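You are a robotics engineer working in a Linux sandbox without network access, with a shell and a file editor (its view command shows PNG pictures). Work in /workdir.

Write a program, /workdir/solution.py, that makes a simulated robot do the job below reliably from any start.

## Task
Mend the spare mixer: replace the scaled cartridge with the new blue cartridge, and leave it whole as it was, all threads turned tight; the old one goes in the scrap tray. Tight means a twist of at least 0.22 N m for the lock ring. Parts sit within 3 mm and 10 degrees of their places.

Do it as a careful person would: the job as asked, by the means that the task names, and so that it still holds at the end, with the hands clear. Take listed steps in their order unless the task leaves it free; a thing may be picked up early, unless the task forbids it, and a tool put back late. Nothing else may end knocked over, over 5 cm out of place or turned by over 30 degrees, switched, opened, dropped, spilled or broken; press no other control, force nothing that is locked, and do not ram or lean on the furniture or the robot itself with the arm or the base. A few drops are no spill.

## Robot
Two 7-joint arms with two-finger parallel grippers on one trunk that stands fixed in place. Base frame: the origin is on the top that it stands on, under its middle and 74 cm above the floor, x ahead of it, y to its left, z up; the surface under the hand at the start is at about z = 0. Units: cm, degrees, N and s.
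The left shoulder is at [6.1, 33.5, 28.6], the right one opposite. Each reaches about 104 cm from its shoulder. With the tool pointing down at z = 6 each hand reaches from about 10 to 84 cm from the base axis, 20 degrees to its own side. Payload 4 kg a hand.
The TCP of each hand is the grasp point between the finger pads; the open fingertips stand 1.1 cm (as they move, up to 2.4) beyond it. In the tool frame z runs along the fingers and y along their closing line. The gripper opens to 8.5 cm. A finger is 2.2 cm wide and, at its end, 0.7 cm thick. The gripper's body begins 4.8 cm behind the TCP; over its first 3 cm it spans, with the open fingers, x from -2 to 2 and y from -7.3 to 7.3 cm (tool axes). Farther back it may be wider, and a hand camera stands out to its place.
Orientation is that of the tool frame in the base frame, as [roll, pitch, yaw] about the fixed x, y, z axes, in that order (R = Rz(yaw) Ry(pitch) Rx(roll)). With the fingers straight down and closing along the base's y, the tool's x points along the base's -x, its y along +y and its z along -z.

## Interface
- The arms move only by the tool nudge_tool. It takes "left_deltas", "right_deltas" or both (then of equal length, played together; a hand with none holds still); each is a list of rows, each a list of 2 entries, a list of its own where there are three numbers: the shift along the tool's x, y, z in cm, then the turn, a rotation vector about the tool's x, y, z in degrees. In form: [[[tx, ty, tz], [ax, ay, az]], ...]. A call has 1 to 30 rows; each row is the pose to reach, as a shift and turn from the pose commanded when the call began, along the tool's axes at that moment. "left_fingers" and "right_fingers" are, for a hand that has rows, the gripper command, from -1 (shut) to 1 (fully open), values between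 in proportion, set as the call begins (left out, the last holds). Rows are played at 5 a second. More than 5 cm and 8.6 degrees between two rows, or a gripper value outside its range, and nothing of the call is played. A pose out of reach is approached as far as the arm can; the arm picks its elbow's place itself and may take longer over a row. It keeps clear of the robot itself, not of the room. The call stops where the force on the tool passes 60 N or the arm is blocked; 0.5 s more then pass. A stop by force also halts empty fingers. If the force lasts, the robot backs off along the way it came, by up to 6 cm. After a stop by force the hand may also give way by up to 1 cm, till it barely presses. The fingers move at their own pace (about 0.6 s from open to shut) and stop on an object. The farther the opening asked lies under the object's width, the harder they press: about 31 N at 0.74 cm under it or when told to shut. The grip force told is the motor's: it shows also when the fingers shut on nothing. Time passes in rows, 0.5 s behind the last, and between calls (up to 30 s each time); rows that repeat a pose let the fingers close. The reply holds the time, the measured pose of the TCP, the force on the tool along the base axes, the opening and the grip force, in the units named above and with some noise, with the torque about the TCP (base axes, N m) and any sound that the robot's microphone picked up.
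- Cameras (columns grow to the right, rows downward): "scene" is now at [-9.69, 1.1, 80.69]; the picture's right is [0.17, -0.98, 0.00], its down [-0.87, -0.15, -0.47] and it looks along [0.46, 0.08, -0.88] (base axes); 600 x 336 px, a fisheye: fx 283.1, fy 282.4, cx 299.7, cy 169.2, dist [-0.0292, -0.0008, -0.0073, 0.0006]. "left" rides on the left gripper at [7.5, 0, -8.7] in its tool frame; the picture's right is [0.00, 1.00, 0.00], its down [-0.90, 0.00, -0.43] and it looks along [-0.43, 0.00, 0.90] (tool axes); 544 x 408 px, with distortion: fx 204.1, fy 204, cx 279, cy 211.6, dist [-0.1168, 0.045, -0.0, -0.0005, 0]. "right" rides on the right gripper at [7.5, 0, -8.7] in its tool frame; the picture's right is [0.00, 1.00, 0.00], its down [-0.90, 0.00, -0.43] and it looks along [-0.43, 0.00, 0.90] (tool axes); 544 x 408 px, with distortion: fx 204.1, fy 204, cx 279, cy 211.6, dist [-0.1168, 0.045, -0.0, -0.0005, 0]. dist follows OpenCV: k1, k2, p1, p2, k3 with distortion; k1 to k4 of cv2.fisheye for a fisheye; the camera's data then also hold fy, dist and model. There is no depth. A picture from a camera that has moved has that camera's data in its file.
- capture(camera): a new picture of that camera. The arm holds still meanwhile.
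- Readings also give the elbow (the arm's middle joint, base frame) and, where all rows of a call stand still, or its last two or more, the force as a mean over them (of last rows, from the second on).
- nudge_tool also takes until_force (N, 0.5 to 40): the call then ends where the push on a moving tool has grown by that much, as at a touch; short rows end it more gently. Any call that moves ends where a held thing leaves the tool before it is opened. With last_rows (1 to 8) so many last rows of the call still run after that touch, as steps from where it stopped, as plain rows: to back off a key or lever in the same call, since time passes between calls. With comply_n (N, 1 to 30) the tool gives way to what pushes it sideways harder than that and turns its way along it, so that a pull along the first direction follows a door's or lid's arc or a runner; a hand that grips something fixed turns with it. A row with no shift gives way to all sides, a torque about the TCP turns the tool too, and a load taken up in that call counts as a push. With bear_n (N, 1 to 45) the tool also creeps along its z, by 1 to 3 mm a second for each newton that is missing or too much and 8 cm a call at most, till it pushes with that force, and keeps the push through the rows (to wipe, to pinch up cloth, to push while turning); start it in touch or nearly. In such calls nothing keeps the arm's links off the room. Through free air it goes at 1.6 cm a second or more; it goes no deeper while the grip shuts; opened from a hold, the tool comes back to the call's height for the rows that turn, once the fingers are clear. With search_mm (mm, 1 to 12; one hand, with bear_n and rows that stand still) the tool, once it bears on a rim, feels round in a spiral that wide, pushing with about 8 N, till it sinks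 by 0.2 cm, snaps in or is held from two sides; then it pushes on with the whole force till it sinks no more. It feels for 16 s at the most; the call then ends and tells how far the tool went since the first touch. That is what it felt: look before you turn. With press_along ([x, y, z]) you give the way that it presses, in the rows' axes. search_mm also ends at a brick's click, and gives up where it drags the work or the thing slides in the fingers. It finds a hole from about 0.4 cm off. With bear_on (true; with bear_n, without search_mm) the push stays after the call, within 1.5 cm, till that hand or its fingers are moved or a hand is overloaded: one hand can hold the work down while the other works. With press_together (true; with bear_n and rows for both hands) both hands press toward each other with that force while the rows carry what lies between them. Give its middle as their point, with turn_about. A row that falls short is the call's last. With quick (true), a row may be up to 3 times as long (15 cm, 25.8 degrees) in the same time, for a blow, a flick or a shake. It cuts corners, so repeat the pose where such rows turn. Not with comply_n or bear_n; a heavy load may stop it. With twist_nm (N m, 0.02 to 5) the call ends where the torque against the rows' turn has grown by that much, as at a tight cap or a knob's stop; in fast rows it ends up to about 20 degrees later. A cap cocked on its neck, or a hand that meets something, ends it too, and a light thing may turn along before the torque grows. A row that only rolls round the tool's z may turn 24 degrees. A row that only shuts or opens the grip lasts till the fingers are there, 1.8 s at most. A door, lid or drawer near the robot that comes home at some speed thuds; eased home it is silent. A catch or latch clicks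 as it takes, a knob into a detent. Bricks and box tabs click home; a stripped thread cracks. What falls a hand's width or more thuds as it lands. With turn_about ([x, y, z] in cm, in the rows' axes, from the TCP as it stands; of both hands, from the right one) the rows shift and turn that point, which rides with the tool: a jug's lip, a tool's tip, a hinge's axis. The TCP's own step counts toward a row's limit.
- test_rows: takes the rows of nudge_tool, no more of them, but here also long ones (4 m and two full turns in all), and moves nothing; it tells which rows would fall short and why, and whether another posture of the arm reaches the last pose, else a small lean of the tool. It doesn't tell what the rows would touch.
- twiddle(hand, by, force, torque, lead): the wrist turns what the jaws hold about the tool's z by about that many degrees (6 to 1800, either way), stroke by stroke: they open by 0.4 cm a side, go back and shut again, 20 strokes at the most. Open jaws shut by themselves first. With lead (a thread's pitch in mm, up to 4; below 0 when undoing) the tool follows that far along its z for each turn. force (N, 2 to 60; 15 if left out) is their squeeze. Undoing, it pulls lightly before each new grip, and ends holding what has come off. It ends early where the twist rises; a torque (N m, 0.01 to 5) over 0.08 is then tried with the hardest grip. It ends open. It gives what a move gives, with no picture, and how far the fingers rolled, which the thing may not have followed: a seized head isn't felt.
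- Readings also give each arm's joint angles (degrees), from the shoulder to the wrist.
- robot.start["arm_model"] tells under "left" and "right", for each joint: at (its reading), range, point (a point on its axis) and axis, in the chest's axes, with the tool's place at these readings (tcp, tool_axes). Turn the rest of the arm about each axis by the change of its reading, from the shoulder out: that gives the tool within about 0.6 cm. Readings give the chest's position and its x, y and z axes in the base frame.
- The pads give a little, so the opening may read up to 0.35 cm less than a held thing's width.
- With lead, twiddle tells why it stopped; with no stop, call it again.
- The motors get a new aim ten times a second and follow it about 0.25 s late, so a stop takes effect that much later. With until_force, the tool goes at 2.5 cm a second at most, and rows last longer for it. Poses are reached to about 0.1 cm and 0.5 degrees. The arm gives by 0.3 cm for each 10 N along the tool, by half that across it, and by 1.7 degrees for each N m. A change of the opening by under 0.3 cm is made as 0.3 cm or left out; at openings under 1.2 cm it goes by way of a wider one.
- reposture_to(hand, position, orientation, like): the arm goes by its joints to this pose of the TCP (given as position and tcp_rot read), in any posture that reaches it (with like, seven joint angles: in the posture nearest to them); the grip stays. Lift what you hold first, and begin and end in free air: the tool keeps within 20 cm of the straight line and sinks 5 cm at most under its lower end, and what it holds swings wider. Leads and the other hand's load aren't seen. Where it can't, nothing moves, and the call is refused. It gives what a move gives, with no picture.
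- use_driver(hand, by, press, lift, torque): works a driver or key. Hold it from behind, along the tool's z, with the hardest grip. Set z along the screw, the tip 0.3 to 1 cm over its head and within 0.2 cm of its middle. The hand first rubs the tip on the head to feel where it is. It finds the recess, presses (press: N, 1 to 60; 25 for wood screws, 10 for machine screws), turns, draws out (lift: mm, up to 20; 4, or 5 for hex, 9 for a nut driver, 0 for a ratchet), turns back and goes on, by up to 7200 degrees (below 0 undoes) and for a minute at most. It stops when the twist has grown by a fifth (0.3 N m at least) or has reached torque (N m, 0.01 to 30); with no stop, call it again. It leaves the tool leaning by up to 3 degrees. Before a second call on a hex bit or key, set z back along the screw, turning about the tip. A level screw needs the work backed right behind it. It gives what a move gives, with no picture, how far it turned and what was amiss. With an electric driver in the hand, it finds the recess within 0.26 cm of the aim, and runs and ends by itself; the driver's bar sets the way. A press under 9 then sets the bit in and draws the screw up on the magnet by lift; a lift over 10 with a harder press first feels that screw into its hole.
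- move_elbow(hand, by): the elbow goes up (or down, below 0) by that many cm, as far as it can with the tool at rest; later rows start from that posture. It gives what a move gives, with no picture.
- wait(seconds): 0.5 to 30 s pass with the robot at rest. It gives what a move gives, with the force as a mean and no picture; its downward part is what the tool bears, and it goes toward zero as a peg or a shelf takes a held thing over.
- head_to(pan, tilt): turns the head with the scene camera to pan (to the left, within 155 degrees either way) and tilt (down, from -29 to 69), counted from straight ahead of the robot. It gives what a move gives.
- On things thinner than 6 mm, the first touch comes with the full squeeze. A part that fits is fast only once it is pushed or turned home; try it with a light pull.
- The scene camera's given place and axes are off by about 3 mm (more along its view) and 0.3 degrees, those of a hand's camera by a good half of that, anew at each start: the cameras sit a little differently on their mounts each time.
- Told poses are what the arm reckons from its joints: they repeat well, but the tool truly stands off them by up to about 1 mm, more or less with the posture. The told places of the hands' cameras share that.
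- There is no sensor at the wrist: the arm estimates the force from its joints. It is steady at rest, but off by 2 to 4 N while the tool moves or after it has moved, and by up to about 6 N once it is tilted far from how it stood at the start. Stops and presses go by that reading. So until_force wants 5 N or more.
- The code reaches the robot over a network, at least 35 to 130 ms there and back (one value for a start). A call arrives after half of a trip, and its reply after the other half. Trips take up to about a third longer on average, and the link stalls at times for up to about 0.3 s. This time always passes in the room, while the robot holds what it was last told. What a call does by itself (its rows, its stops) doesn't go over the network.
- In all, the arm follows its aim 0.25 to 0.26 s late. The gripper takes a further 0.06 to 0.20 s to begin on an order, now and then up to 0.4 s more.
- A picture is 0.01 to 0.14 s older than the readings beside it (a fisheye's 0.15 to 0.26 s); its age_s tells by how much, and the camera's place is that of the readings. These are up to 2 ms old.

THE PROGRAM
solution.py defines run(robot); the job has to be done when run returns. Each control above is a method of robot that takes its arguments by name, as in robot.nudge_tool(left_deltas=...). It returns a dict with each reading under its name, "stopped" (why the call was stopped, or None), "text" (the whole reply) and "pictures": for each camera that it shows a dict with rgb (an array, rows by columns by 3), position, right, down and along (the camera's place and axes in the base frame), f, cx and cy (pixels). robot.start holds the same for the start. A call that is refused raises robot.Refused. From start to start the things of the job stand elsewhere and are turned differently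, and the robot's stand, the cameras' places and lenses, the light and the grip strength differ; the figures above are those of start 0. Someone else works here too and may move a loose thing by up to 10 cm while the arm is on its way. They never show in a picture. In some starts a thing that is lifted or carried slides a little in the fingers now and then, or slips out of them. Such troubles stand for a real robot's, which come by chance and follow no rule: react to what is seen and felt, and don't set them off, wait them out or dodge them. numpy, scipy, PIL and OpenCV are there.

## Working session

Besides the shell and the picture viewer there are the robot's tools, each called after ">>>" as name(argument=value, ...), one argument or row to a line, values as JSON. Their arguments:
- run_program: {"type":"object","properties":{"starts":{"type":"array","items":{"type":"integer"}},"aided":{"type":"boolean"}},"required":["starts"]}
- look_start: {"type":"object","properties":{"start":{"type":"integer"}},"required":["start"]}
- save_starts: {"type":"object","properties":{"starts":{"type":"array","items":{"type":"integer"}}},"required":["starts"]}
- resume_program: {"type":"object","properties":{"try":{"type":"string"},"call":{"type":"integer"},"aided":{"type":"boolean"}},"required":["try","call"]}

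Start 0 reads:
time: 0.0
left_position: [34.69, 14.56, 40.15]
left_tcp_rot: [179.9, 0.0, -179.9]
left_wrist_force: [0.0, 0.0, 0.0]
left_ft_torque: [0.0, 0.0, 0.0]
left_opening: 8.52
left_grip_force: 0.0
left_joint angles: [14.7, 4.5, -19.7, 84.8, 1.5, 91.0, 145.7]
left_elbow: [9.1, 32.79, 70.5]
right_position: [43.86, -13.87, 32.6]
right_tcp_rot: [180.0, 0.0, -180.0]
right_wrist_force: [0.0, 0.0, 0.0]
right_ft_torque: [0.0, 0.0, 0.0]
right_opening: 8.52
right_grip_force: 0.1
right_joint angles: [-2.7, 20.7, -42.5, 83.3, 14.0, 81.4, 140.0]
right_elbow: [20.4, -34.4, 68.09]
chest position: [-0.01, -0.02, 28.59]
chest axes: [[1.0, 0.0004, 0.0], [-0.0004, 1.0, 0.0], [0.0, 0.0, 1.0]]
head pan, tilt: [9.9, 62.2]
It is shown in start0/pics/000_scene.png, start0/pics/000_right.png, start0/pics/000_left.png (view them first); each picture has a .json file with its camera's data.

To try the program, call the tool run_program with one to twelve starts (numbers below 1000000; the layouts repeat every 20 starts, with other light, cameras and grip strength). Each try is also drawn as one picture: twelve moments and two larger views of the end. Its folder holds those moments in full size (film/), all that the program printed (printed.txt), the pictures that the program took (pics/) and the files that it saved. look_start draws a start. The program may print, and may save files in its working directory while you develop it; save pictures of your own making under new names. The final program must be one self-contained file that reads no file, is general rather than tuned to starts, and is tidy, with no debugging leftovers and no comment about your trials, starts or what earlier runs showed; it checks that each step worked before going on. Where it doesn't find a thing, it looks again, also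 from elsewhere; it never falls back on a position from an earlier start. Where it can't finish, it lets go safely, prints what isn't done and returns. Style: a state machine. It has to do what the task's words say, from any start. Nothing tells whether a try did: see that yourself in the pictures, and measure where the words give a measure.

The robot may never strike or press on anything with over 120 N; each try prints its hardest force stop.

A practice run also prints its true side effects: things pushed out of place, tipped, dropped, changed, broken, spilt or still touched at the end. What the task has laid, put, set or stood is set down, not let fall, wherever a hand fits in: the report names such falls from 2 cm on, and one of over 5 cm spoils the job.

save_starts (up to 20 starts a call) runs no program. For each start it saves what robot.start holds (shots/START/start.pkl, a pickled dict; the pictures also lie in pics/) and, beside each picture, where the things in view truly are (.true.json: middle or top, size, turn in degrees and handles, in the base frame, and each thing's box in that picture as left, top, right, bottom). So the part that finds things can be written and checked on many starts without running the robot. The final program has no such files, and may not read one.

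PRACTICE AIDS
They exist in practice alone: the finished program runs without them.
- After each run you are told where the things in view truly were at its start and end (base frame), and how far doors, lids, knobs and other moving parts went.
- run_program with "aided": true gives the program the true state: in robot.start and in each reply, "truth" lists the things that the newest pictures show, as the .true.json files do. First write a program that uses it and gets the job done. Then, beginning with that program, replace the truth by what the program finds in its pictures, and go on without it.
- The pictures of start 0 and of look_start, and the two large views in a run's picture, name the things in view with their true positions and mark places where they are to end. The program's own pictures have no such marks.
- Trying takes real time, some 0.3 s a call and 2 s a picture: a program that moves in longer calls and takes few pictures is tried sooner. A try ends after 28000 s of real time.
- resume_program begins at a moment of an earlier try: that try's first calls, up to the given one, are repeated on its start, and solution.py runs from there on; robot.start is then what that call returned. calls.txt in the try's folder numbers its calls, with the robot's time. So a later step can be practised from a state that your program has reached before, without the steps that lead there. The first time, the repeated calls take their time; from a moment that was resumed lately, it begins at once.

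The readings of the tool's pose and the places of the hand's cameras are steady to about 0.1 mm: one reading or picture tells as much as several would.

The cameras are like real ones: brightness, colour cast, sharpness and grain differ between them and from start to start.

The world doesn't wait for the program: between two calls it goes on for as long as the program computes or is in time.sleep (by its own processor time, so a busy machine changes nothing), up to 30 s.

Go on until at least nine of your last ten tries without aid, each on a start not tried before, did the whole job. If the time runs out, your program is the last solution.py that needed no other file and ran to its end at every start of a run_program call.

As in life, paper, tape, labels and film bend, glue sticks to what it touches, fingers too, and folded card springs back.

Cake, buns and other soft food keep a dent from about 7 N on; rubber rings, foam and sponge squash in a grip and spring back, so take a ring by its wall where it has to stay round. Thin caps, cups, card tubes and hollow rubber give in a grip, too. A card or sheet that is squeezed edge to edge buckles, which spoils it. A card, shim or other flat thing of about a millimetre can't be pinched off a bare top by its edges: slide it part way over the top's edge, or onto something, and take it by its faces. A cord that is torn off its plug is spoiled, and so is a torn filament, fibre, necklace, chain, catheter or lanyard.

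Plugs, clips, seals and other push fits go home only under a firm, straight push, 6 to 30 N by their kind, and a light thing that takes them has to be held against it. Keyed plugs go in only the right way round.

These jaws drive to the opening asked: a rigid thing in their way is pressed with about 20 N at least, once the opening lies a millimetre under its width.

```bash
cd /workdir; ls -laR . | head -50; cat start0/pics/*.json; nproc; free -g; python3 -c "import cv2, scipy, numpy; print(cv2.__version__, scipy.__version__, numpy.__version__)"
```

```text
.:
total 16
drwxr-xr-x  4 agent agent 4096 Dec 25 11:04 .
drwxr-xr-x 22 root  root  4096 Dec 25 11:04 ..
drwxr-xr-x  2 agent agent 4096 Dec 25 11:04 pics
drwxr-xr-x  3 agent agent 4096 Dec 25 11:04 start0

./pics:
total 8
drwxr-xr-x 2 agent agent 4096 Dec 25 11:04 .
drwxr-xr-x 4 agent agent 4096 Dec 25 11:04 ..

./start0:
total 12
drwxr-xr-x 3 agent agent 4096 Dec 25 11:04 .
drwxr-xr-x 4 agent agent 4096 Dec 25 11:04 ..
drwxr-xr-x 2 agent agent 4096 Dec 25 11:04 pics

./start0/pics:
total 872
drwxr-xr-x 2 agent agent   4096 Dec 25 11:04 .
drwxr-xr-x 3 agent agent   4096 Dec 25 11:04 ..
-rw-r--r-- 1 agent agent    268 Jan  1  1970 000_left.json
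-rw-r--r-- 1 agent agent 291617 Jan  1  1970 000_left.png
-rw-r--r-- 1 agent agent    266 Jan  1  1970 000_right.json
-rw-r--r-- 1 agent agent 335689 Jan  1  1970 000_right.png
-rw-r--r-- 1 agent agent    270 Jan  1  1970 000_scene.json
-rw-r--r-- 1 agent agent 238384 Jan  1  1970 000_scene.png
{"position": [27.19, 14.51, 48.88], "right": [-0.0013, 1.0, 0.0025], "down": [0.9025, 0.0001, 0.4307], "along": [0.4307, 0.0029, -0.9025], "f": 204.1, "cx": 279.0, "cy": 211.6, "fy": 204.0, "dist": [-0.1168, 0.045, -0.0, -0.0005, 0], "model": "radial", "age_s": 0.124}{"position": [36.27, -13.92, 41.29], "right": [-0.0009, 1.0, 0.0012], "down": [0.902, 0.0003, 0.4317], "along": [0.4317, 0.0016, -0.902], "f": 204.1, "cx": 279.0, "cy": 211.6, "fy": 204.0, "dist": [-0.1168, 0.045, -0.0, -0.0005, 0], "model": "radial", "age_s": 0.12}{"position": [-9.69, 1.1, 80.69], "right": [0.1725, -0.985, 0.0], "down": [-0.8711, -0.1525, -0.4668], "along": [0.4598, 0.0805, -0.8844], "f": 283.1, "cx": 299.7, "cy": 169.2, "fy": 282.4, "dist": [-0.0292, -0.0008, -0.0073, 0.0006], "model": "fisheye", "age_s": 0.229}2
               total        used        free      shared  buff/cache   available
Mem:               3           0           3           0           0           3
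Swap:              0           0           0
4.12.0 1.16.1 2.3.5
```

View /workdir/start0/pics/000_scene.png

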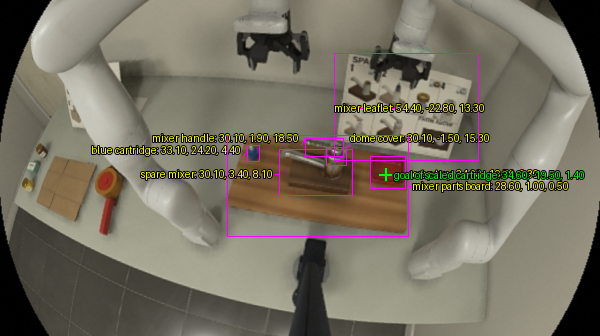

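View /workdir/start0/pics/000_right.png

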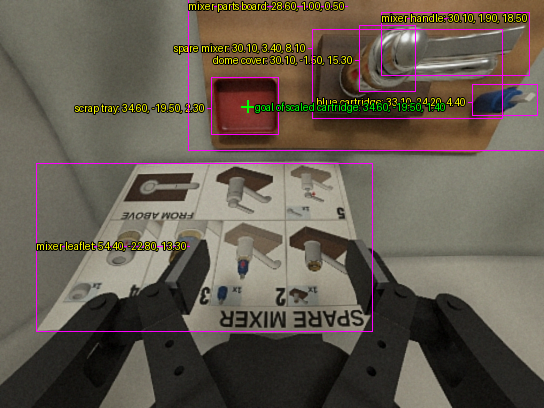

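View /workdir/start0/pics/000_left.png

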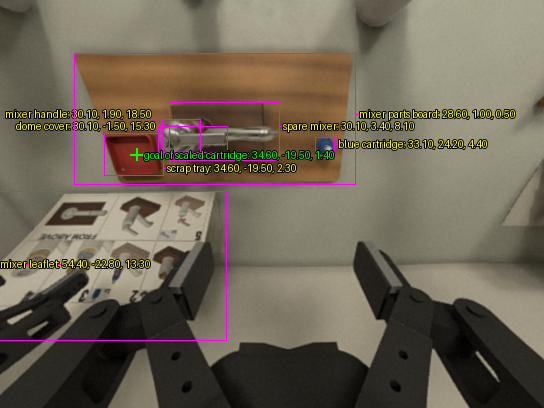

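>>> save_starts(
  starts=[0,1,2,3,4,5,6,7,8,9,10,11,12,13,14,15,16,17,18,19],
)

```text
shots/0: start.pkl, pics/000_scene.true.json, pics/000_right.true.json, pics/000_left.true.json
shots/1: start.pkl, pics/000_scene.true.json, pics/000_right.true.json, pics/000_left.true.json
shots/2: start.pkl, pics/000_scene.true.json, pics/000_right.true.json, pics/000_left.true.json
shots/3: start.pkl, pics/000_scene.true.json, pics/000_right.true.json, pics/000_left.true.json
shots/4: start.pkl, pics/000_scene.true.json, pics/000_right.true.json, pics/000_left.true.json
shots/5: start.pkl, pics/000_scene.true.json, pics/000_right.true.json, pics/000_left.true.json
shots/6: start.pkl, pics/000_scene.true.json, pics/000_right.true.json, pics/000_left.true.json
shots/7: start.pkl, pics/000_scene.true.json, pics/000_right.true.json, pics/000_left.true.json
shots/8: start.pkl, pics/000_scene.true.json, pics/000_right.true.json, pics/000_left.true.json
shots/9: start.pkl, pics/000_scene.true.json, pics/000_right.true.json, pics/000_left.true.json
shots/10: start.pkl, pics/000_scene.true.json, pics/000_right.true.json, pics/000_left.true.json
shots/11: start.pkl, pics/000_scene.true.json, pics/000_right.true.json, pics/000_left.true.json
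shots/12: start.pkl, pics/000_scene.true.json, pics/000_right.true.json, pics/000_left.true.json
shots/13: start.pkl, pics/000_scene.true.json, pics/000_right.true.json, pics/000_left.true.json
shots/14: start.pkl, pics/000_scene.true.json, pics/000_right.true.json, pics/000_left.true.json
shots/15: start.pkl, pics/000_scene.true.json, pics/000_right.true.json, pics/000_left.true.json
shots/16: start.pkl, pics/000_scene.true.json, pics/000_right.true.json, pics/000_left.true.json
shots/17: start.pkl, pics/000_scene.true.json, pics/000_right.true.json, pics/000_left.true.json
shots/18: start.pkl, pics/000_scene.true.json, pics/000_right.true.json, pics/000_left.true.json
shots/19: start.pkl, pics/000_scene.true.json, pics/000_right.true.json, pics/000_left.true.json
```

```bash
cd /workdir; ls -R shots/0; cat shots/0/pics/000_scene.true.json; echo; cat shots/0/pics/000_right.true.json; python3 -c "
import pickle
d=pickle.load(open('shots/0/start.pkl','rb'))
for k,v in d.items():
    if k=='pictures':
        for c,p in v.items(): print(c,{a:(b if a!='rgb' else b.shape) for a,b in p.items()})
    else: print(k,repr(v))
"
```

```text
shots/0:
pics
start.pkl

shots/0/pics:
000_left.json
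000_left.png
000_left.true.json
000_right.json
000_right.png
000_right.true.json
000_scene.json
000_scene.png
000_scene.true.json
{"time_s": 0.0, "things": [{"name": "blue cartridge", "centre": [33.1, 24.2, 4.4], "size": [3.8, 3.5, 6.8], "yaw": 158.0, "tilt": 0, "foot_top_z": [1.0, 7.8], "box": [247, 145, 259, 161]}, {"name": "dome cover", "centre": [30.1, -1.5, 15.3], "size": [5.5, 5.5, 2.9], "yaw": -90.0, "tilt": 0, "foot_top_z": [13.8, 16.7], "box": [326, 147, 346, 165]}, {"name": "mixer handle", "centre": [30.1, 1.9, 18.5], "size": [10.2, 3.4, 2.9], "yaw": -90.0, "tilt": 0, "foot_top_z": [17.0, 20.0], "box": [305, 138, 343, 156]}, {"name": "mixer scrap", "top": [34.6, -19.5, 1.4], "size": [10.4, 8.4], "yaw": -90.0}, {"name": "mixer leaflet", "centre": [54.4, -22.8, 13.3], "size": [42.0, 19.3, 26.5], "yaw": -90.0, "tilt": 0, "foot_top_z": [0.0, 26.5], "box": [334, 53, 478, 160]}, {"name": "scrap tray", "centre": [34.6, -19.5, 2.3], "size": [11.0, 9.0, 2.5], "yaw": -90.0, "tilt": 0, "foot_top_z": [1.0, 3.5], "box": [370, 156, 405, 188]}, {"name": "spare mixer", "centre": [30.1, 3.4, 8.1], "size": [21.7, 11.0, 14.2], "yaw": -90.0, "tilt": 0, "foot_top_z": [1.0, 15.2], "box": [279, 149, 352, 195]}, {"name": "mixer parts board", "centre": [28.6, 1.0, 0.5], "size": [56.0, 27.0, 1.0], "yaw": -90.0, "tilt": 0, "foot_top_z": [0.0, 1.0], "box": [227, 135, 408, 236]}]}
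{"time_s": 0.0, "things": [{"name": "blue cartridge", "centre": [33.1, 24.2, 4.4], "size": [3.8, 3.5, 6.8], "yaw": 158.0, "tilt": 0, "foot_top_z": [1.0, 7.8], "box": [472, 84, 537, 115]}, {"name": "dome cover", "centre": [30.1, -1.5, 15.3], "size": [5.5, 5.5, 2.9], "yaw": -90.0, "tilt": 0, "foot_top_z": [13.8, 16.7], "box": [359, 25, 415, 91]}, {"name": "mixer handle", "centre": [30.1, 1.9, 18.5], "size": [10.2, 3.4, 2.9], "yaw": -90.0, "tilt": 0, "foot_top_z": [17.0, 20.0], "box": [381, 12, 529, 75]}, {"name": "mixer scrap", "top": [34.6, -19.5, 1.4], "size": [10.4, 8.4], "yaw": -90.0}, {"name": "mixer leaflet", "centre": [54.4, -22.8, 13.3], "size": [42.0, 19.3, 26.5], "yaw": -90.0, "tilt": 0, "foot_top_z": [0.0, 26.5], "box": [36, 163, 372, 331]}, {"name": "scrap tray", "centre": [34.6, -19.5, 2.3], "size": [11.0, 9.0, 2.5], "yaw": -90.0, "tilt": 0, "foot_top_z": [1.0, 3.5], "box": [211, 77, 278, 134]}, {"name": "spare mixer", "centre": [30.1, 3.4, 8.1], "size": [21.7, 11.0, 14.2], "yaw": -90.0, "tilt": 0, "foot_top_z": [1.0, 15.2], "box": [312, 29, 502, 118]}, {"name": "mixer parts board", "centre": [28.6, 1.0, 0.5], "size": [56.0, 27.0, 1.0], "yaw": -90.0, "tilt": 0, "foot_top_z": [0.0, 1.0], "box": [188, -134, 678, 150]}]}stopped None
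text 'time: 0.0\nleft_position: [34.69, 14.56, 40.15]\nleft_tcp_rot: [179.9, 0.0, -179.9]\nleft_wrist_force: [0.0, 0.0, 0.0]\nleft_ft_torque: [0.0, 0.0, 0.0]\nleft_opening: 8.52\nleft_grip_force: 0.0\nleft_joint angles: [14.7, 4.5, -19.7, 84.8, 1.5, 91.0, 145.7]\nleft_elbow: [9.1, 32.79, 70.5]\nright_position: [43.86, -13.87, 32.6]\nright_tcp_rot: [180.0, 0.0, -180.0]\nright_wrist_force: [0.0, 0.0, 0.0]\nright_ft_torque: [0.0, 0.0, 0.0]\nright_opening: 8.52\nright_grip_force: 0.1\nright_joint angles: [-2.7, 20.7, -42.5, 83.3, 14.0, 81.4, 140.0]\nright_elbow: [20.4, -34.4, 68.09]\nchest position: [-0.01, -0.02, 28.59]\nchest axes: [[1.0, 0.0004, 0.0], [-0.0004, 1.0, 0.0], [0.0, 0.0, 1.0]]\nhead pan, tilt: [9.9, 62.2]'
time 0.0
left_position [34.69, 14.56, 40.15]
left_tcp_rot [179.9, 0.0, -179.9]
left_wrist_force [0.0, 0.0, 0.0]
left_ft_torque [0.0, 0.0, 0.0]
left_opening 8.52
left_grip_force 0.0
left_joint angles [14.7, 4.5, -19.7, 84.8, 1.5, 91.0, 145.7]
left_elbow [9.1, 32.79, 70.5]
right_position [43.86, -13.87, 32.6]
right_tcp_rot [180.0, 0.0, -180.0]
right_wrist_force [0.0, 0.0, 0.0]
right_ft_torque [0.0, 0.0, 0.0]
right_opening 8.52
right_grip_force 0.1
right_joint angles [-2.7, 20.7, -42.5, 83.3, 14.0, 81.4, 140.0]
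right_elbow [20.4, -34.4, 68.09]
chest position [-0.01, -0.02, 28.59]
chest axes [[1.0, 0.0004, 0.0], [-0.0004, 1.0, 0.0], [0.0, 0.0, 1.0]]
head pan, tilt [9.9, 62.2]
scene {'position': array([-9.69,  1.1 , 80.69]), 'right': array([ 0.1725, -0.985 ,  0.    ]), 'down': array([-0.8711, -0.1525, -0.4668]), 'along': array([ 0.4598,  0.0805, -0.8844]), 'f': 283.1, 'cx': 299.7, 'cy': 169.2, 'fy': 282.4, 'dist': array([-0.0292, -0.0008, -0.0073,  0.0006]), 'model': 'fisheye', 'age_s': 0.229, 'rgb': (336, 600, 3)}
right {'position': array([ 36.27, -13.92,  41.29]), 'right': array([-9.0e-04,  1.0e+00,  1.2e-03]), 'down': array([9.020e-01, 3.000e-04, 4.317e-01]), 'along': array([ 0.4317,  0.0016, -0.902 ]), 'f': 204.1, 'cx': 279.0, 'cy': 211.6, 'fy': 204.0, 'dist': array([-0.1168,  0.045 , -0.    , -0.0005,  0.    ]), 'model': 'radial', 'age_s': 0.12, 'rgb': (408, 544, 3)}
left {'position': array([27.19, 14.51, 48.88]), 'right': array([-0.0013,  1.    ,  0.0025]), 'down': array([9.025e-01, 1.000e-04, 4.307e-01]), 'along': array([ 0.4307,  0.0029, -0.9025]), 'f': 204.1, 'cx': 279.0, 'cy': 211.6, 'fy': 204.0, 'dist': array([-0.1168,  0.045 , -0.    , -0.0005,  0.    ]), 'model': 'radial', 'age_s': 0.124, 'rgb': (408, 544, 3)}
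arm_model {'left': {'at': [14.71, 4.48, -19.65, 84.82, 1.54, 91.01, 145.68], 'range': [[-175.0, 175.0], [-126.0, 126.0], [-175.0, 175.0], [2.0, 145.0], [-175.0, 175.0], [-117.0, 117.0], [-175.0, 175.0]], 'point': [[6.0, 33.0, -12.83], [6.14, 33.52, 0.0], [7.89, 33.72, 20.98], [9.12, 32.78, 41.97], [25.98, 20.51, 42.34], [34.72, 14.53, 42.51], [34.7, 14.53, 25.77]], 'axis': [[0.0, 0.0, -1.0], [0.254, 0.9672, 0.0], [0.0755, -0.0198, 0.9969], [0.5635, 0.8257, -0.0263], [0.8261, -0.5632, 0.0168], [0.5633, 0.8263, 0.0006], [-0.0002, 0.0009, -1.0]], 'slides': [False, False, False, False, False, False, False], 'tcp': [34.7, 14.54, 11.56], 'tool_axes': [[-1.0, -0.0006, 0.0002], [-0.0006, 1.0, 0.0009], [-0.0002, 0.0009, -1.0]]}, 'right': {'at': [-2.69, 20.71, -42.48, 83.26, 14.0, 81.4, 139.99], 'range': [[-175.0, 175.0], [-126.0, 126.0], [-175.0, 175.0], [2.0, 145.0], [-175.0, 175.0], [-117.0, 117.0], [-175.0, 175.0]], 'point': [[6.0, -33.0, -12.83], [5.97, -33.54, 0.0], [13.38, -34.52, 19.68], [20.43, -34.38, 39.51], [35.83, -20.64, 36.55], [43.85, -13.9, 34.97], [43.84, -13.88, 18.23]], 'axis': [[0.0, 0.0, 1.0], [0.047, 0.9989, 0.0], [-0.3533, 0.0166, -0.9354], [-0.5963, 0.7664, 0.2389], [-0.7573, -0.6358, 0.1493], [-0.643, 0.7658, -0.0004], [-0.0005, 0.0001, 1.0]], 'slides': [False, False, False, False, False, False, False], 'tcp': [43.85, -13.88, 4.02], 'tool_axes': [[-1.0, -0.0002, -0.0005], [-0.0002, 1.0, -0.0001], [0.0005, -0.0001, -1.0]]}}
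```

```bash
cd /workdir; python3 -c "
import pickle,json
for s in range(20):
    d=pickle.load(open(f'shots/{s}/start.pkl','rb'))
    print('---',s,d['left_position'],d['left_tcp_rot'],d['right_position'],d['right_tcp_rot'],d['head pan, tilt'],d['chest position'])
    T={}
    for c in ['scene','left','right']:
        for t in json.load(open(f'shots/{s}/pics/000_{c}.true.json'))['things']:
            T[t['name']]=t
    for n,t in sorted(T.items()):
        print('   ',n,t.get('centre',t.get('top')),t['size'],t['yaw'],t.get('foot_top_z'))
"
python3 -c "
from PIL import Image
for k in range(2):
  W=Image.new('RGB',(1800,336*4))
  for i in range(10):
    s=k*10+i
    W.paste(Image.open(f'/workdir/shots/{s}/pics/000_scene.png'),((i%3)*600,(i//3)*336))
  W.save(f'/workdir/pics/scenes{k}.png')
"
```

```text
--- 0 [34.69, 14.56, 40.15] [179.9, 0.0, -179.9] [43.86, -13.87, 32.6] [180.0, 0.0, -180.0] [9.9, 62.2] [-0.01, -0.02, 28.59]
    blue cartridge [33.1, 24.2, 4.4] [3.8, 3.5, 6.8] 158.0 [1.0, 7.8]
    dome cover [30.1, -1.5, 15.3] [5.5, 5.5, 2.9] -90.0 [13.8, 16.7]
    mixer handle [30.1, 1.9, 18.5] [10.2, 3.4, 2.9] -90.0 [17.0, 20.0]
    mixer leaflet [54.4, -22.8, 13.3] [42.0, 19.3, 26.5] -90.0 [0.0, 26.5]
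    mixer parts board [28.6, 1.0, 0.5] [56.0, 27.0, 1.0] -90.0 [0.0, 1.0]
    mixer scrap [34.6, -19.5, 1.4] [10.4, 8.4] -90.0 None
    scrap tray [34.6, -19.5, 2.3] [11.0, 9.0, 2.5] -90.0 [1.0, 3.5]
    spare mixer [30.1, 3.4, 8.1] [21.7, 11.0, 14.2] -90.0 [1.0, 15.2]
--- 1 [40.08, 22.53, 35.33] [180.0, 0.0, -180.0] [35.07, -13.68, 45.46] [-180.0, 0.0, 179.8] [27.4, 37.3] [-0.02, 0.01, 28.57]
    blue cartridge [34.6, 26.5, 4.4] [3.8, 3.5, 6.8] -15.0 [1.0, 7.8]
    dome cover [35.1, -1.5, 15.3] [5.5, 5.5, 2.9] -90.0 [13.8, 16.7]
    mixer handle [35.1, 1.9, 18.5] [10.2, 3.4, 2.9] -90.0 [17.0, 20.0]
    mixer parts board [33.6, 1.0, 0.5] [56.0, 27.0, 1.0] -90.0 [0.0, 1.0]
    mixer scrap [39.6, -19.5, 1.4] [10.4, 8.4] -90.0 None
    scrap tray [39.6, -19.5, 2.3] [11.0, 9.0, 2.5] -90.0 [1.0, 3.5]
    spare mixer [35.1, 3.4, 8.1] [21.7, 11.0, 14.2] -90.0 [1.0, 15.2]
    sponge cradle [53.1, -34.0, 79.1] [8.2, 5.4, 4.2] -95.0 [77.0, 81.2]
    tidy parts board [59.1, -14.0, 78.7] [56.0, 27.0, 5.4] -90.0 [76.0, 81.4]
    tidy tray [56.6, -14.0, 78.2] [24.0, 10.4, 2.4] -90.0 [77.0, 79.4]
--- 2 [31.2, 21.06, 43.18] [-180.0, 0.0, -180.0] [36.13, -10.71, 43.6] [-180.0, 0.0, 179.8] [10.3, 45.5] [0.0, 0.0, 28.58]
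    blue cartridge [33.8, 27.4, 4.4] [3.8, 3.5, 6.8] 116.0 [1.0, 7.8]
    dome cover [35.1, 3.5, 15.3] [5.5, 5.5, 2.9] -90.0 [13.8, 16.7]
    mixer handle [35.1, 6.9, 18.5] [10.2, 3.4, 2.9] -90.0 [17.0, 20.0]
    mixer scrap [39.6, -14.5, 1.4] [10.4, 8.4] -90.0 None
    scrap tray [39.6, -14.5, 2.3] [11.0, 9.0, 2.5] -90.0 [1.0, 3.5]
    spare mixer [35.1, 8.4, 8.1] [21.7, 11.0, 14.2] -90.0 [1.0, 15.2]
    sponge cradle [53.1, -29.0, 79.1] [8.2, 5.4, 4.2] -95.0 [77.0, 81.2]
    tidy parts board [59.1, -9.0, 78.7] [56.0, 27.0, 5.4] -90.0 [76.0, 81.4]
    tidy tray [56.6, -9.0, 78.2] [24.0, 10.4, 2.4] -90.0 [77.0, 79.4]
--- 3 [40.29, 22.15, 35.3] [-180.0, 0.0, -179.9] [34.18, -15.76, 43.49] [-179.9, 0.0, -179.9] [-18.6, 53.4] [-0.0, -0.0, 28.58]
    blue cartridge [34.8, 23.9, 4.4] [3.8, 3.5, 6.8] 114.0 [1.0, 7.8]
    dome cover [35.1, -1.5, 15.3] [5.5, 5.5, 2.9] -90.0 [13.8, 16.7]
    mixer handle [35.1, 1.9, 18.5] [10.2, 3.4, 2.9] -90.0 [17.0, 20.0]
    mixer leaflet [61.1, -18.0, 13.3] [42.0, 19.3, 26.5] -90.0 [0.0, 26.5]
    mixer parts board [33.6, 1.0, 0.5] [56.0, 27.0, 1.0] -90.0 [0.0, 1.0]
    mixer scrap [39.6, -19.5, 1.4] [10.4, 8.4] -90.0 None
    scrap tray [39.6, -19.5, 2.3] [11.0, 9.0, 2.5] -90.0 [1.0, 3.5]
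    spare mixer [35.1, 3.4, 8.1] [21.7, 11.0, 14.2] -90.0 [1.0, 15.2]
    sponge cradle [53.1, -34.0, 79.1] [8.2, 5.4, 4.2] -95.0 [77.0, 81.2]
    tidy parts board [59.1, -14.0, 78.7] [56.0, 27.0, 5.4] -90.0 [76.0, 81.4]
    tidy tray [56.6, -14.0, 78.2] [24.0, 10.4, 2.4] -90.0 [77.0, 79.4]
--- 4 [53.65, 8.53, 35.33] [180.0, 0.0, -179.9] [30.5, -22.04, 40.46] [-180.0, 0.0, 180.0] [-10.3, 68.8] [-0.01, -0.0, 28.57]
    blue cartridge [28.3, 18.4, 4.4] [3.8, 3.5, 6.8] 142.0 [1.0, 7.8]
    dome cover [30.1, -6.5, 15.3] [5.5, 5.5, 2.9] -90.0 [13.8, 16.7]
    mixer handle [30.1, -3.1, 18.5] [10.2, 3.4, 2.9] -90.0 [17.0, 20.0]
    mixer leaflet [56.2, -25.6, 13.3] [42.0, 19.3, 26.5] -95.0 [0.0, 26.5]
    mixer parts board [28.6, -4.0, 0.5] [56.0, 27.0, 1.0] -90.0 [0.0, 1.0]
    mixer scrap [34.6, -24.5, 1.4] [10.4, 8.4] -90.0 None
    scrap tray [34.6, -24.5, 2.3] [11.0, 9.0, 2.5] -90.0 [1.0, 3.5]
    spare mixer [30.1, -1.6, 8.1] [21.7, 11.0, 14.2] -90.0 [1.0, 15.2]
    tidy parts board [54.1, -19.0, 78.7] [56.0, 27.0, 5.4] -90.0 [76.0, 81.4]
--- 5 [36.64, 8.43, 41.51] [-180.0, 0.0, -179.9] [41.44, -19.97, 38.56] [179.9, 0.0, -180.0] [-35.4, 68.8] [-0.01, -0.0, 28.6]
    blue cartridge [36.4, 20.8, 4.4] [3.8, 3.5, 6.8] -119.0 [1.0, 7.8]
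    dome cover [35.1, -6.5, 15.3] [5.5, 5.5, 2.9] -90.0 [13.8, 16.7]
    mixer handle [35.1, -3.1, 18.5] [10.2, 3.4, 2.9] -90.0 [17.0, 20.0]
    mixer leaflet [61.1, -27.2, 13.3] [42.0, 19.3, 26.5] -95.0 [0.0, 26.5]
    mixer parts board [33.6, -4.0, 0.5] [56.0, 27.0, 1.0] -90.0 [0.0, 1.0]
    mixer scrap [39.6, -24.5, 1.4] [10.4, 8.4] -90.0 None
    scrap tray [39.6, -24.5, 2.3] [11.0, 9.0, 2.5] -90.0 [1.0, 3.5]
    spare mixer [35.1, -1.6, 8.1] [21.7, 11.0, 14.2] -90.0 [1.0, 15.2]
    tidy parts board [59.1, -19.0, 78.7] [56.0, 27.0, 5.4] -90.0 [76.0, 81.4]
--- 6 [33.9, 16.3, 38.8] [-180.0, 0.0, 180.0] [42.18, -18.34, 37.58] [180.0, 0.1, 180.0] [2.6, 60.7] [-0.01, -0.01, 28.58]
    blue cartridge [28.0, 23.4, 4.4] [3.8, 3.5, 6.8] 165.0 [1.0, 7.8]
    dome cover [30.1, -1.5, 15.3] [5.5, 5.5, 2.9] -90.0 [13.8, 16.7]
    mixer handle [30.1, 1.9, 18.5] [10.2, 3.4, 2.9] -90.0 [17.0, 20.0]
    mixer leaflet [55.7, -32.7, 13.3] [42.0, 19.3, 26.5] -87.0 [0.0, 26.5]
    mixer parts board [28.6, 1.0, 0.5] [56.0, 27.0, 1.0] -90.0 [0.0, 1.0]
    mixer scrap [34.6, -19.5, 1.4] [10.4, 8.4] -90.0 None
    scrap tray [34.6, -19.5, 2.3] [11.0, 9.0, 2.5] -90.0 [1.0, 3.5]
    spare mixer [30.1, 3.4, 8.1] [21.7, 11.0, 14.2] -90.0 [1.0, 15.2]
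    sponge cradle [48.1, -34.0, 79.1] [8.2, 5.4, 4.2] -95.0 [77.0, 81.2]
    tidy parts board [54.1, -14.0, 78.7] [56.0, 27.0, 5.4] -90.0 [76.0, 81.4]
    tidy tray [51.6, -14.0, 78.2] [24.0, 10.4, 2.4] -90.0 [77.0, 79.4]
--- 7 [35.54, 12.35, 44.11] [-180.0, 0.1, 180.0] [40.99, -20.84, 38.71] [180.0, 0.0, 180.0] [-26.6, 52.3] [0.0, -0.0, 28.58]
    blue cartridge [34.6, 20.3, 4.4] [3.8, 3.5, 6.8] 50.0 [1.0, 7.8]
    dome cover [35.1, -6.5, 15.3] [5.5, 5.5, 2.9] -90.0 [13.8, 16.7]
    mixer handle [35.1, -3.1, 18.5] [10.2, 3.4, 2.9] -90.0 [17.0, 20.0]
    mixer leaflet [59.8, -28.9, 13.3] [42.0, 19.3, 26.5] -89.0 [0.0, 26.5]
    mixer parts board [33.6, -4.0, 0.5] [56.0, 27.0, 1.0] -90.0 [0.0, 1.0]
    mixer scrap [39.6, -24.5, 1.4] [10.4, 8.4] -90.0 None
    scrap tray [39.6, -24.5, 2.3] [11.0, 9.0, 2.5] -90.0 [1.0, 3.5]
    spare mixer [35.1, -1.6, 8.1] [21.7, 11.0, 14.2] -90.0 [1.0, 15.2]
    square flask [54.6, 1.0, 83.0] [5.2, 5.2, 12.0] -84.0 [77.0, 89.0]
    tidy parts board [59.1, -19.0, 78.7] [56.0, 27.0, 5.4] -90.0 [76.0, 81.4]
    tidy tray [56.6, -19.0, 78.2] [24.0, 10.4, 2.4] -90.0 [77.0, 79.4]
--- 8 [28.8, 24.13, 45.07] [-179.9, 0.1, 180.0] [37.45, -3.65, 32.6] [180.0, 0.0, -180.0] [29.1, 40.0] [0.02, -0.01, 28.58]
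    blue cartridge [27.1, 34.0, 4.4] [3.8, 3.5, 6.8] 1.0 [1.0, 7.8]
    dome cover [30.1, 8.5, 15.3] [5.5, 5.5, 2.9] -90.0 [13.8, 16.7]
    mixer handle [30.1, 11.9, 18.5] [10.2, 3.4, 2.9] -90.0 [17.0, 20.0]
    mixer leaflet [54.9, -13.5, 13.3] [42.0, 19.3, 26.5] -90.0 [0.0, 26.5]
    mixer parts board [28.6, 11.0, 0.5] [56.0, 27.0, 1.0] -90.0 [0.0, 1.0]
    mixer scrap [34.6, -9.5, 1.4] [10.4, 8.4] -90.0 None
    scrap tray [34.6, -9.5, 2.3] [11.0, 9.0, 2.5] -90.0 [1.0, 3.5]
    spare mixer [30.1, 13.4, 8.1] [21.7, 11.0, 14.2] -90.0 [1.0, 15.2]
    square flask [49.6, 16.0, 83.0] [5.2, 5.2, 12.0] -84.0 [77.0, 89.0]
--- 9 [36.94, 6.81, 36.61] [-179.9, 0.0, 179.9] [29.84, -22.81, 42.14] [-180.0, -0.2, -180.0] [-30.3, 68.8] [-0.0, -0.01, 28.58]
    blue cartridge [26.0, 17.7, 4.4] [3.8, 3.5, 6.8] 86.0 [1.0, 7.8]
    dome cover [30.1, -6.5, 15.3] [5.5, 5.5, 2.9] -90.0 [13.8, 16.7]
    mixer handle [30.1, -3.1, 18.5] [10.2, 3.4, 2.9] -90.0 [17.0, 20.0]
    mixer leaflet [55.0, -25.1, 13.3] [42.0, 19.3, 26.5] -87.0 [0.0, 26.5]
    mixer parts board [28.6, -4.0, 0.5] [56.0, 27.0, 1.0] -90.0 [0.0, 1.0]
    mixer scrap [34.6, -24.5, 1.4] [10.4, 8.4] -90.0 None
    scrap tray [34.6, -24.5, 2.3] [11.0, 9.0, 2.5] -90.0 [1.0, 3.5]
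    spare mixer [30.1, -1.6, 8.1] [21.7, 11.0, 14.2] -90.0 [1.0, 15.2]
    tidy parts board [54.1, -19.0, 78.7] [56.0, 27.0, 5.4] -90.0 [76.0, 81.4]
--- 10 [32.6, 18.83, 42.5] [180.0, 0.0, -180.0] [44.55, -11.33, 32.55] [180.0, -0.1, 180.0] [-14.3, 68.8] [0.01, 0.01, 28.58]
    blue cartridge [30.0, 28.0, 4.4] [3.8, 3.5, 6.8] -21.0 [1.0, 7.8]
    dome cover [30.1, 3.5, 15.3] [5.5, 5.5, 2.9] -90.0 [13.8, 16.7]
    mixer handle [30.1, 6.9, 18.5] [10.2, 3.4, 2.9] -90.0 [17.0, 20.0]
    mixer leaflet [56.1, -14.1, 13.3] [42.0, 19.3, 26.5] -96.0 [0.0, 26.5]
    mixer parts board [28.6, 6.0, 0.5] [56.0, 27.0, 1.0] -90.0 [0.0, 1.0]
    mixer scrap [34.6, -14.5, 1.4] [10.4, 8.4] -90.0 None
    scrap tray [34.6, -14.5, 2.3] [11.0, 9.0, 2.5] -90.0 [1.0, 3.5]
    spare mixer [30.1, 8.4, 8.1] [21.7, 11.0, 14.2] -90.0 [1.0, 15.2]
--- 11 [35.87, 11.23, 39.82] [-180.0, 0.0, 180.0] [35.58, -12.43, 37.4] [180.0, 0.1, 180.0] [9.8, 60.3] [0.0, 0.0, 28.59]
    blue cartridge [33.0, 21.6, 4.4] [3.8, 3.5, 6.8] 98.0 [1.0, 7.8]
    dome cover [35.1, -1.5, 15.3] [5.5, 5.5, 2.9] -90.0 [13.8, 16.7]
    mixer handle [35.1, 1.9, 18.5] [10.2, 3.4, 2.9] -90.0 [17.0, 20.0]
    mixer leaflet [61.1, -23.2, 13.3] [42.0, 19.3, 26.5] -95.0 [0.0, 26.5]
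    mixer parts board [33.6, 1.0, 0.5] [56.0, 27.0, 1.0] -90.0 [0.0, 1.0]
    mixer scrap [39.6, -19.5, 1.4] [10.4, 8.4] -90.0 None
    scrap tray [39.6, -19.5, 2.3] [11.0, 9.0, 2.5] -90.0 [1.0, 3.5]
    spare mixer [35.1, 3.4, 8.1] [21.7, 11.0, 14.2] -90.0 [1.0, 15.2]
--- 12 [36.73, 8.04, 41.79] [179.9, -0.1, -180.0] [42.0, -18.63, 38.56] [-180.0, 0.0, -179.9] [-2.4, 55.7] [0.0, -0.0, 28.58]
    blue cartridge [33.8, 22.9, 4.4] [3.8, 3.5, 6.8] -60.0 [1.0, 7.8]
    dome cover [35.1, -6.5, 15.3] [5.5, 5.5, 2.9] -90.0 [13.8, 16.7]
    mixer handle [35.1, -3.1, 18.5] [10.2, 3.4, 2.9] -90.0 [17.0, 20.0]
    mixer leaflet [58.5, -31.6, 13.3] [42.0, 19.3, 26.5] -91.0 [0.0, 26.5]
    mixer parts board [33.6, -4.0, 0.5] [56.0, 27.0, 1.0] -90.0 [0.0, 1.0]
    mixer scrap [39.6, -24.5, 1.4] [10.4, 8.4] -90.0 None
    scrap tray [39.6, -24.5, 2.3] [11.0, 9.0, 2.5] -90.0 [1.0, 3.5]
    spare mixer [35.1, -1.6, 8.1] [21.7, 11.0, 14.2] -90.0 [1.0, 15.2]
    square flask [54.6, 1.0, 83.0] [5.2, 5.2, 12.0] -84.0 [77.0, 89.0]
    tidy parts board [59.1, -19.0, 78.7] [56.0, 27.0, 5.4] -90.0 [76.0, 81.4]
    tidy tray [56.6, -19.0, 78.2] [24.0, 10.4, 2.4] -90.0 [77.0, 79.4]
--- 13 [40.29, 22.11, 36.52] [-180.0, 0.0, -180.0] [34.05, -15.86, 39.59] [-179.9, 0.0, -179.9] [-20.8, 59.7] [-0.0, 0.01, 28.58]
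    blue cartridge [30.0, 28.3, 4.4] [3.8, 3.5, 6.8] 145.0 [1.0, 7.8]
    dome cover [35.1, -1.5, 15.3] [5.5, 5.5, 2.9] -90.0 [13.8, 16.7]
    mixer handle [35.1, 1.9, 18.5] [10.2, 3.4, 2.9] -90.0 [17.0, 20.0]
    mixer leaflet [59.5, -34.1, 13.3] [42.0, 19.3, 26.5] -88.0 [0.0, 26.5]
    mixer parts board [33.6, 1.0, 0.5] [56.0, 27.0, 1.0] -90.0 [0.0, 1.0]
    mixer scrap [39.6, -19.5, 1.4] [10.4, 8.4] -90.0 None
    scrap tray [39.6, -19.5, 2.3] [11.0, 9.0, 2.5] -90.0 [1.0, 3.5]
    spare mixer [35.1, 3.4, 8.1] [21.7, 11.0, 14.2] -90.0 [1.0, 15.2]
    tidy tray [56.6, -14.0, 78.2] [24.0, 10.4, 2.4] -90.0 [77.0, 79.4]
--- 14 [45.29, 8.04, 32.6] [-180.0, 0.0, -180.0] [45.8, -29.26, 35.66] [180.0, 0.1, 180.0] [26.2, 63.2] [0.02, -0.01, 28.57]
    blue cartridge [31.4, 18.3, 4.4] [3.8, 3.5, 6.8] 126.0 [1.0, 7.8]
    dome cover [30.1, -6.5, 15.3] [5.5, 5.5, 2.9] -90.0 [13.8, 16.7]
    mixer handle [30.1, -3.1, 18.5] [10.2, 3.4, 2.9] -90.0 [17.0, 20.0]
    mixer leaflet [55.5, -35.7, 13.3] [42.0, 19.3, 26.5] -96.0 [0.0, 26.5]
    mixer parts board [28.6, -4.0, 0.5] [56.0, 27.0, 1.0] -90.0 [0.0, 1.0]
    mixer scrap [34.6, -24.5, 1.4] [10.4, 8.4] -90.0 None
    scrap tray [34.6, -24.5, 2.3] [11.0, 9.0, 2.5] -90.0 [1.0, 3.5]
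    spare mixer [30.1, -1.6, 8.1] [21.7, 11.0, 14.2] -90.0 [1.0, 15.2]
    tidy parts board [54.1, -19.0, 78.7] [56.0, 27.0, 5.4] -90.0 [76.0, 81.4]
    tidy tray [51.6, -19.0, 78.2] [24.0, 10.4, 2.4] -90.0 [77.0, 79.4]
--- 15 [30.29, 22.37, 43.99] [179.9, 0.0, 180.0] [37.53, -2.99, 38.79] [-180.0, 0.0, 180.0] [-0.3, 43.1] [-0.01, 0.0, 28.58]
    blue cartridge [35.5, 35.0, 4.4] [3.8, 3.5, 6.8] 178.0 [1.0, 7.8]
    dome cover [35.1, 8.5, 15.3] [5.5, 5.5, 2.9] -90.0 [13.8, 16.7]
    mixer handle [35.1, 11.9, 18.5] [10.2, 3.4, 2.9] -90.0 [17.0, 20.0]
    mixer leaflet [62.2, -22.9, 13.3] [42.0, 19.3, 26.5] -93.0 [0.0, 26.5]
    mixer parts board [33.6, 11.0, 0.5] [56.0, 27.0, 1.0] -90.0 [0.0, 1.0]
    mixer scrap [39.6, -9.5, 1.4] [10.4, 8.4] -90.0 None
    scrap tray [39.6, -9.5, 2.3] [11.0, 9.0, 2.5] -90.0 [1.0, 3.5]
    spare mixer [35.1, 13.4, 8.1] [21.7, 11.0, 14.2] -90.0 [1.0, 15.2]
    tidy parts board [59.1, -4.0, 78.7] [56.0, 27.0, 5.4] -90.0 [76.0, 81.4]
    tidy tray [56.6, -4.0, 78.2] [24.0, 10.4, 2.4] -90.0 [77.0, 79.4]
--- 16 [36.22, 10.05, 40.57] [180.0, -0.1, -179.9] [41.17, -20.46, 36.14] [180.0, 0.0, 180.0] [-12.6, 39.1] [-0.0, -0.01, 28.58]
    blue cartridge [35.3, 21.2, 4.4] [3.8, 3.5, 6.8] -25.0 [1.0, 7.8]
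    dome cover [35.1, -6.5, 15.3] [5.5, 5.5, 2.9] -90.0 [13.8, 16.7]
    mixer handle [35.1, -3.1, 18.5] [10.2, 3.4, 2.9] -90.0 [17.0, 20.0]
    mixer leaflet [61.9, -24.2, 13.3] [42.0, 19.3, 26.5] -90.0 [0.0, 26.5]
    mixer parts board [33.6, -4.0, 0.5] [56.0, 27.0, 1.0] -90.0 [0.0, 1.0]
    mixer scrap [39.6, -24.5, 1.4] [10.4, 8.4] -90.0 None
    scrap tray [39.6, -24.5, 2.3] [11.0, 9.0, 2.5] -90.0 [1.0, 3.5]
    spare mixer [35.1, -1.6, 8.1] [21.7, 11.0, 14.2] -90.0 [1.0, 15.2]
    tidy parts board [59.1, -19.0, 78.7] [56.0, 27.0, 5.4] -90.0 [76.0, 81.4]
    tidy tray [56.6, -19.0, 78.2] [24.0, 10.4, 2.4] -90.0 [77.0, 79.4]
--- 17 [43.68, 14.5, 32.58] [180.0, 0.0, -180.0] [31.29, -20.8, 43.64] [179.8, 0.0, 179.9] [-0.9, 57.2] [-0.01, -0.01, 28.59]
    blue cartridge [28.3, 22.9, 4.4] [3.8, 3.5, 6.8] -158.0 [1.0, 7.8]
    dome cover [30.1, -6.5, 15.3] [5.5, 5.5, 2.9] -90.0 [13.8, 16.7]
    mixer handle [30.1, -3.1, 18.5] [10.2, 3.4, 2.9] -90.0 [17.0, 20.0]
    mixer leaflet [55.1, -24.5, 13.3] [42.0, 19.3, 26.5] -89.0 [0.0, 26.5]
    mixer parts board [28.6, -4.0, 0.5] [56.0, 27.0, 1.0] -90.0 [0.0, 1.0]
    mixer scrap [34.6, -24.5, 1.4] [10.4, 8.4] -90.0 None
    scrap tray [34.6, -24.5, 2.3] [11.0, 9.0, 2.5] -90.0 [1.0, 3.5]
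    spare mixer [30.1, -1.6, 8.1] [21.7, 11.0, 14.2] -90.0 [1.0, 15.2]
    sponge cradle [48.1, -39.0, 79.1] [8.2, 5.4, 4.2] -95.0 [77.0, 81.2]
    tidy parts board [54.1, -19.0, 78.7] [56.0, 27.0, 5.4] -90.0 [76.0, 81.4]
    tidy tray [51.6, -19.0, 78.2] [24.0, 10.4, 2.4] -90.0 [77.0, 79.4]
--- 18 [36.79, 7.51, 37.94] [180.0, -0.1, 180.0] [38.79, -24.74, 36.79] [179.9, 0.1, -179.9] [-24.8, 59.9] [0.0, -0.01, 28.6]
    blue cartridge [25.2, 15.7, 4.4] [3.8, 3.5, 6.8] -150.0 [1.0, 7.8]
    dome cover [30.1, -6.5, 15.3] [5.5, 5.5, 2.9] -90.0 [13.8, 16.7]
    mixer handle [30.1, -3.1, 18.5] [10.2, 3.4, 2.9] -90.0 [17.0, 20.0]
    mixer leaflet [55.3, -38.5, 13.3] [42.0, 19.3, 26.5] -85.0 [0.0, 26.5]
    mixer parts board [28.6, -4.0, 0.5] [56.0, 27.0, 1.0] -90.0 [0.0, 1.0]
    mixer scrap [34.6, -24.5, 1.4] [10.4, 8.4] -90.0 None
    scrap tray [34.6, -24.5, 2.3] [11.0, 9.0, 2.5] -90.0 [1.0, 3.5]
    spare mixer [30.1, -1.6, 8.1] [21.7, 11.0, 14.2] -90.0 [1.0, 15.2]
    tidy parts board [54.1, -19.0, 78.7] [56.0, 27.0, 5.4] -90.0 [76.0, 81.4]
    tidy tray [51.6, -19.0, 78.2] [24.0, 10.4, 2.4] -90.0 [77.0, 79.4]
--- 19 [33.39, 17.29, 39.23] [-180.0, 0.0, 180.0] [35.35, -12.92, 42.38] [180.0, 0.0, -179.9] [13.1, 60.5] [0.0, 0.01, 28.57]
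    blue cartridge [37.0, 25.5, 4.4] [3.8, 3.5, 6.8] -17.0 [1.0, 7.8]
    dome cover [35.1, -1.5, 15.3] [5.5, 5.5, 2.9] -90.0 [13.8, 16.7]
    mixer handle [35.1, 1.9, 18.5] [10.2, 3.4, 2.9] -90.0 [17.0, 20.0]
    mixer leaflet [61.1, -27.1, 13.3] [42.0, 19.3, 26.5] -90.0 [0.0, 26.5]
    mixer parts board [33.6, 1.0, 0.5] [56.0, 27.0, 1.0] -90.0 [0.0, 1.0]
    mixer scrap [39.6, -19.5, 1.4] [10.4, 8.4] -90.0 None
    scrap tray [39.6, -19.5, 2.3] [11.0, 9.0, 2.5] -90.0 [1.0, 3.5]
    spare mixer [35.1, 3.4, 8.1] [21.7, 11.0, 14.2] -90.0 [1.0, 15.2]
    tidy parts board [59.1, -14.0, 78.7] [56.0, 27.0, 5.4] -90.0 [76.0, 81.4]
    tidy tray [56.6, -14.0, 78.2] [24.0, 10.4, 2.4] -90.0 [77.0, 79.4]
```

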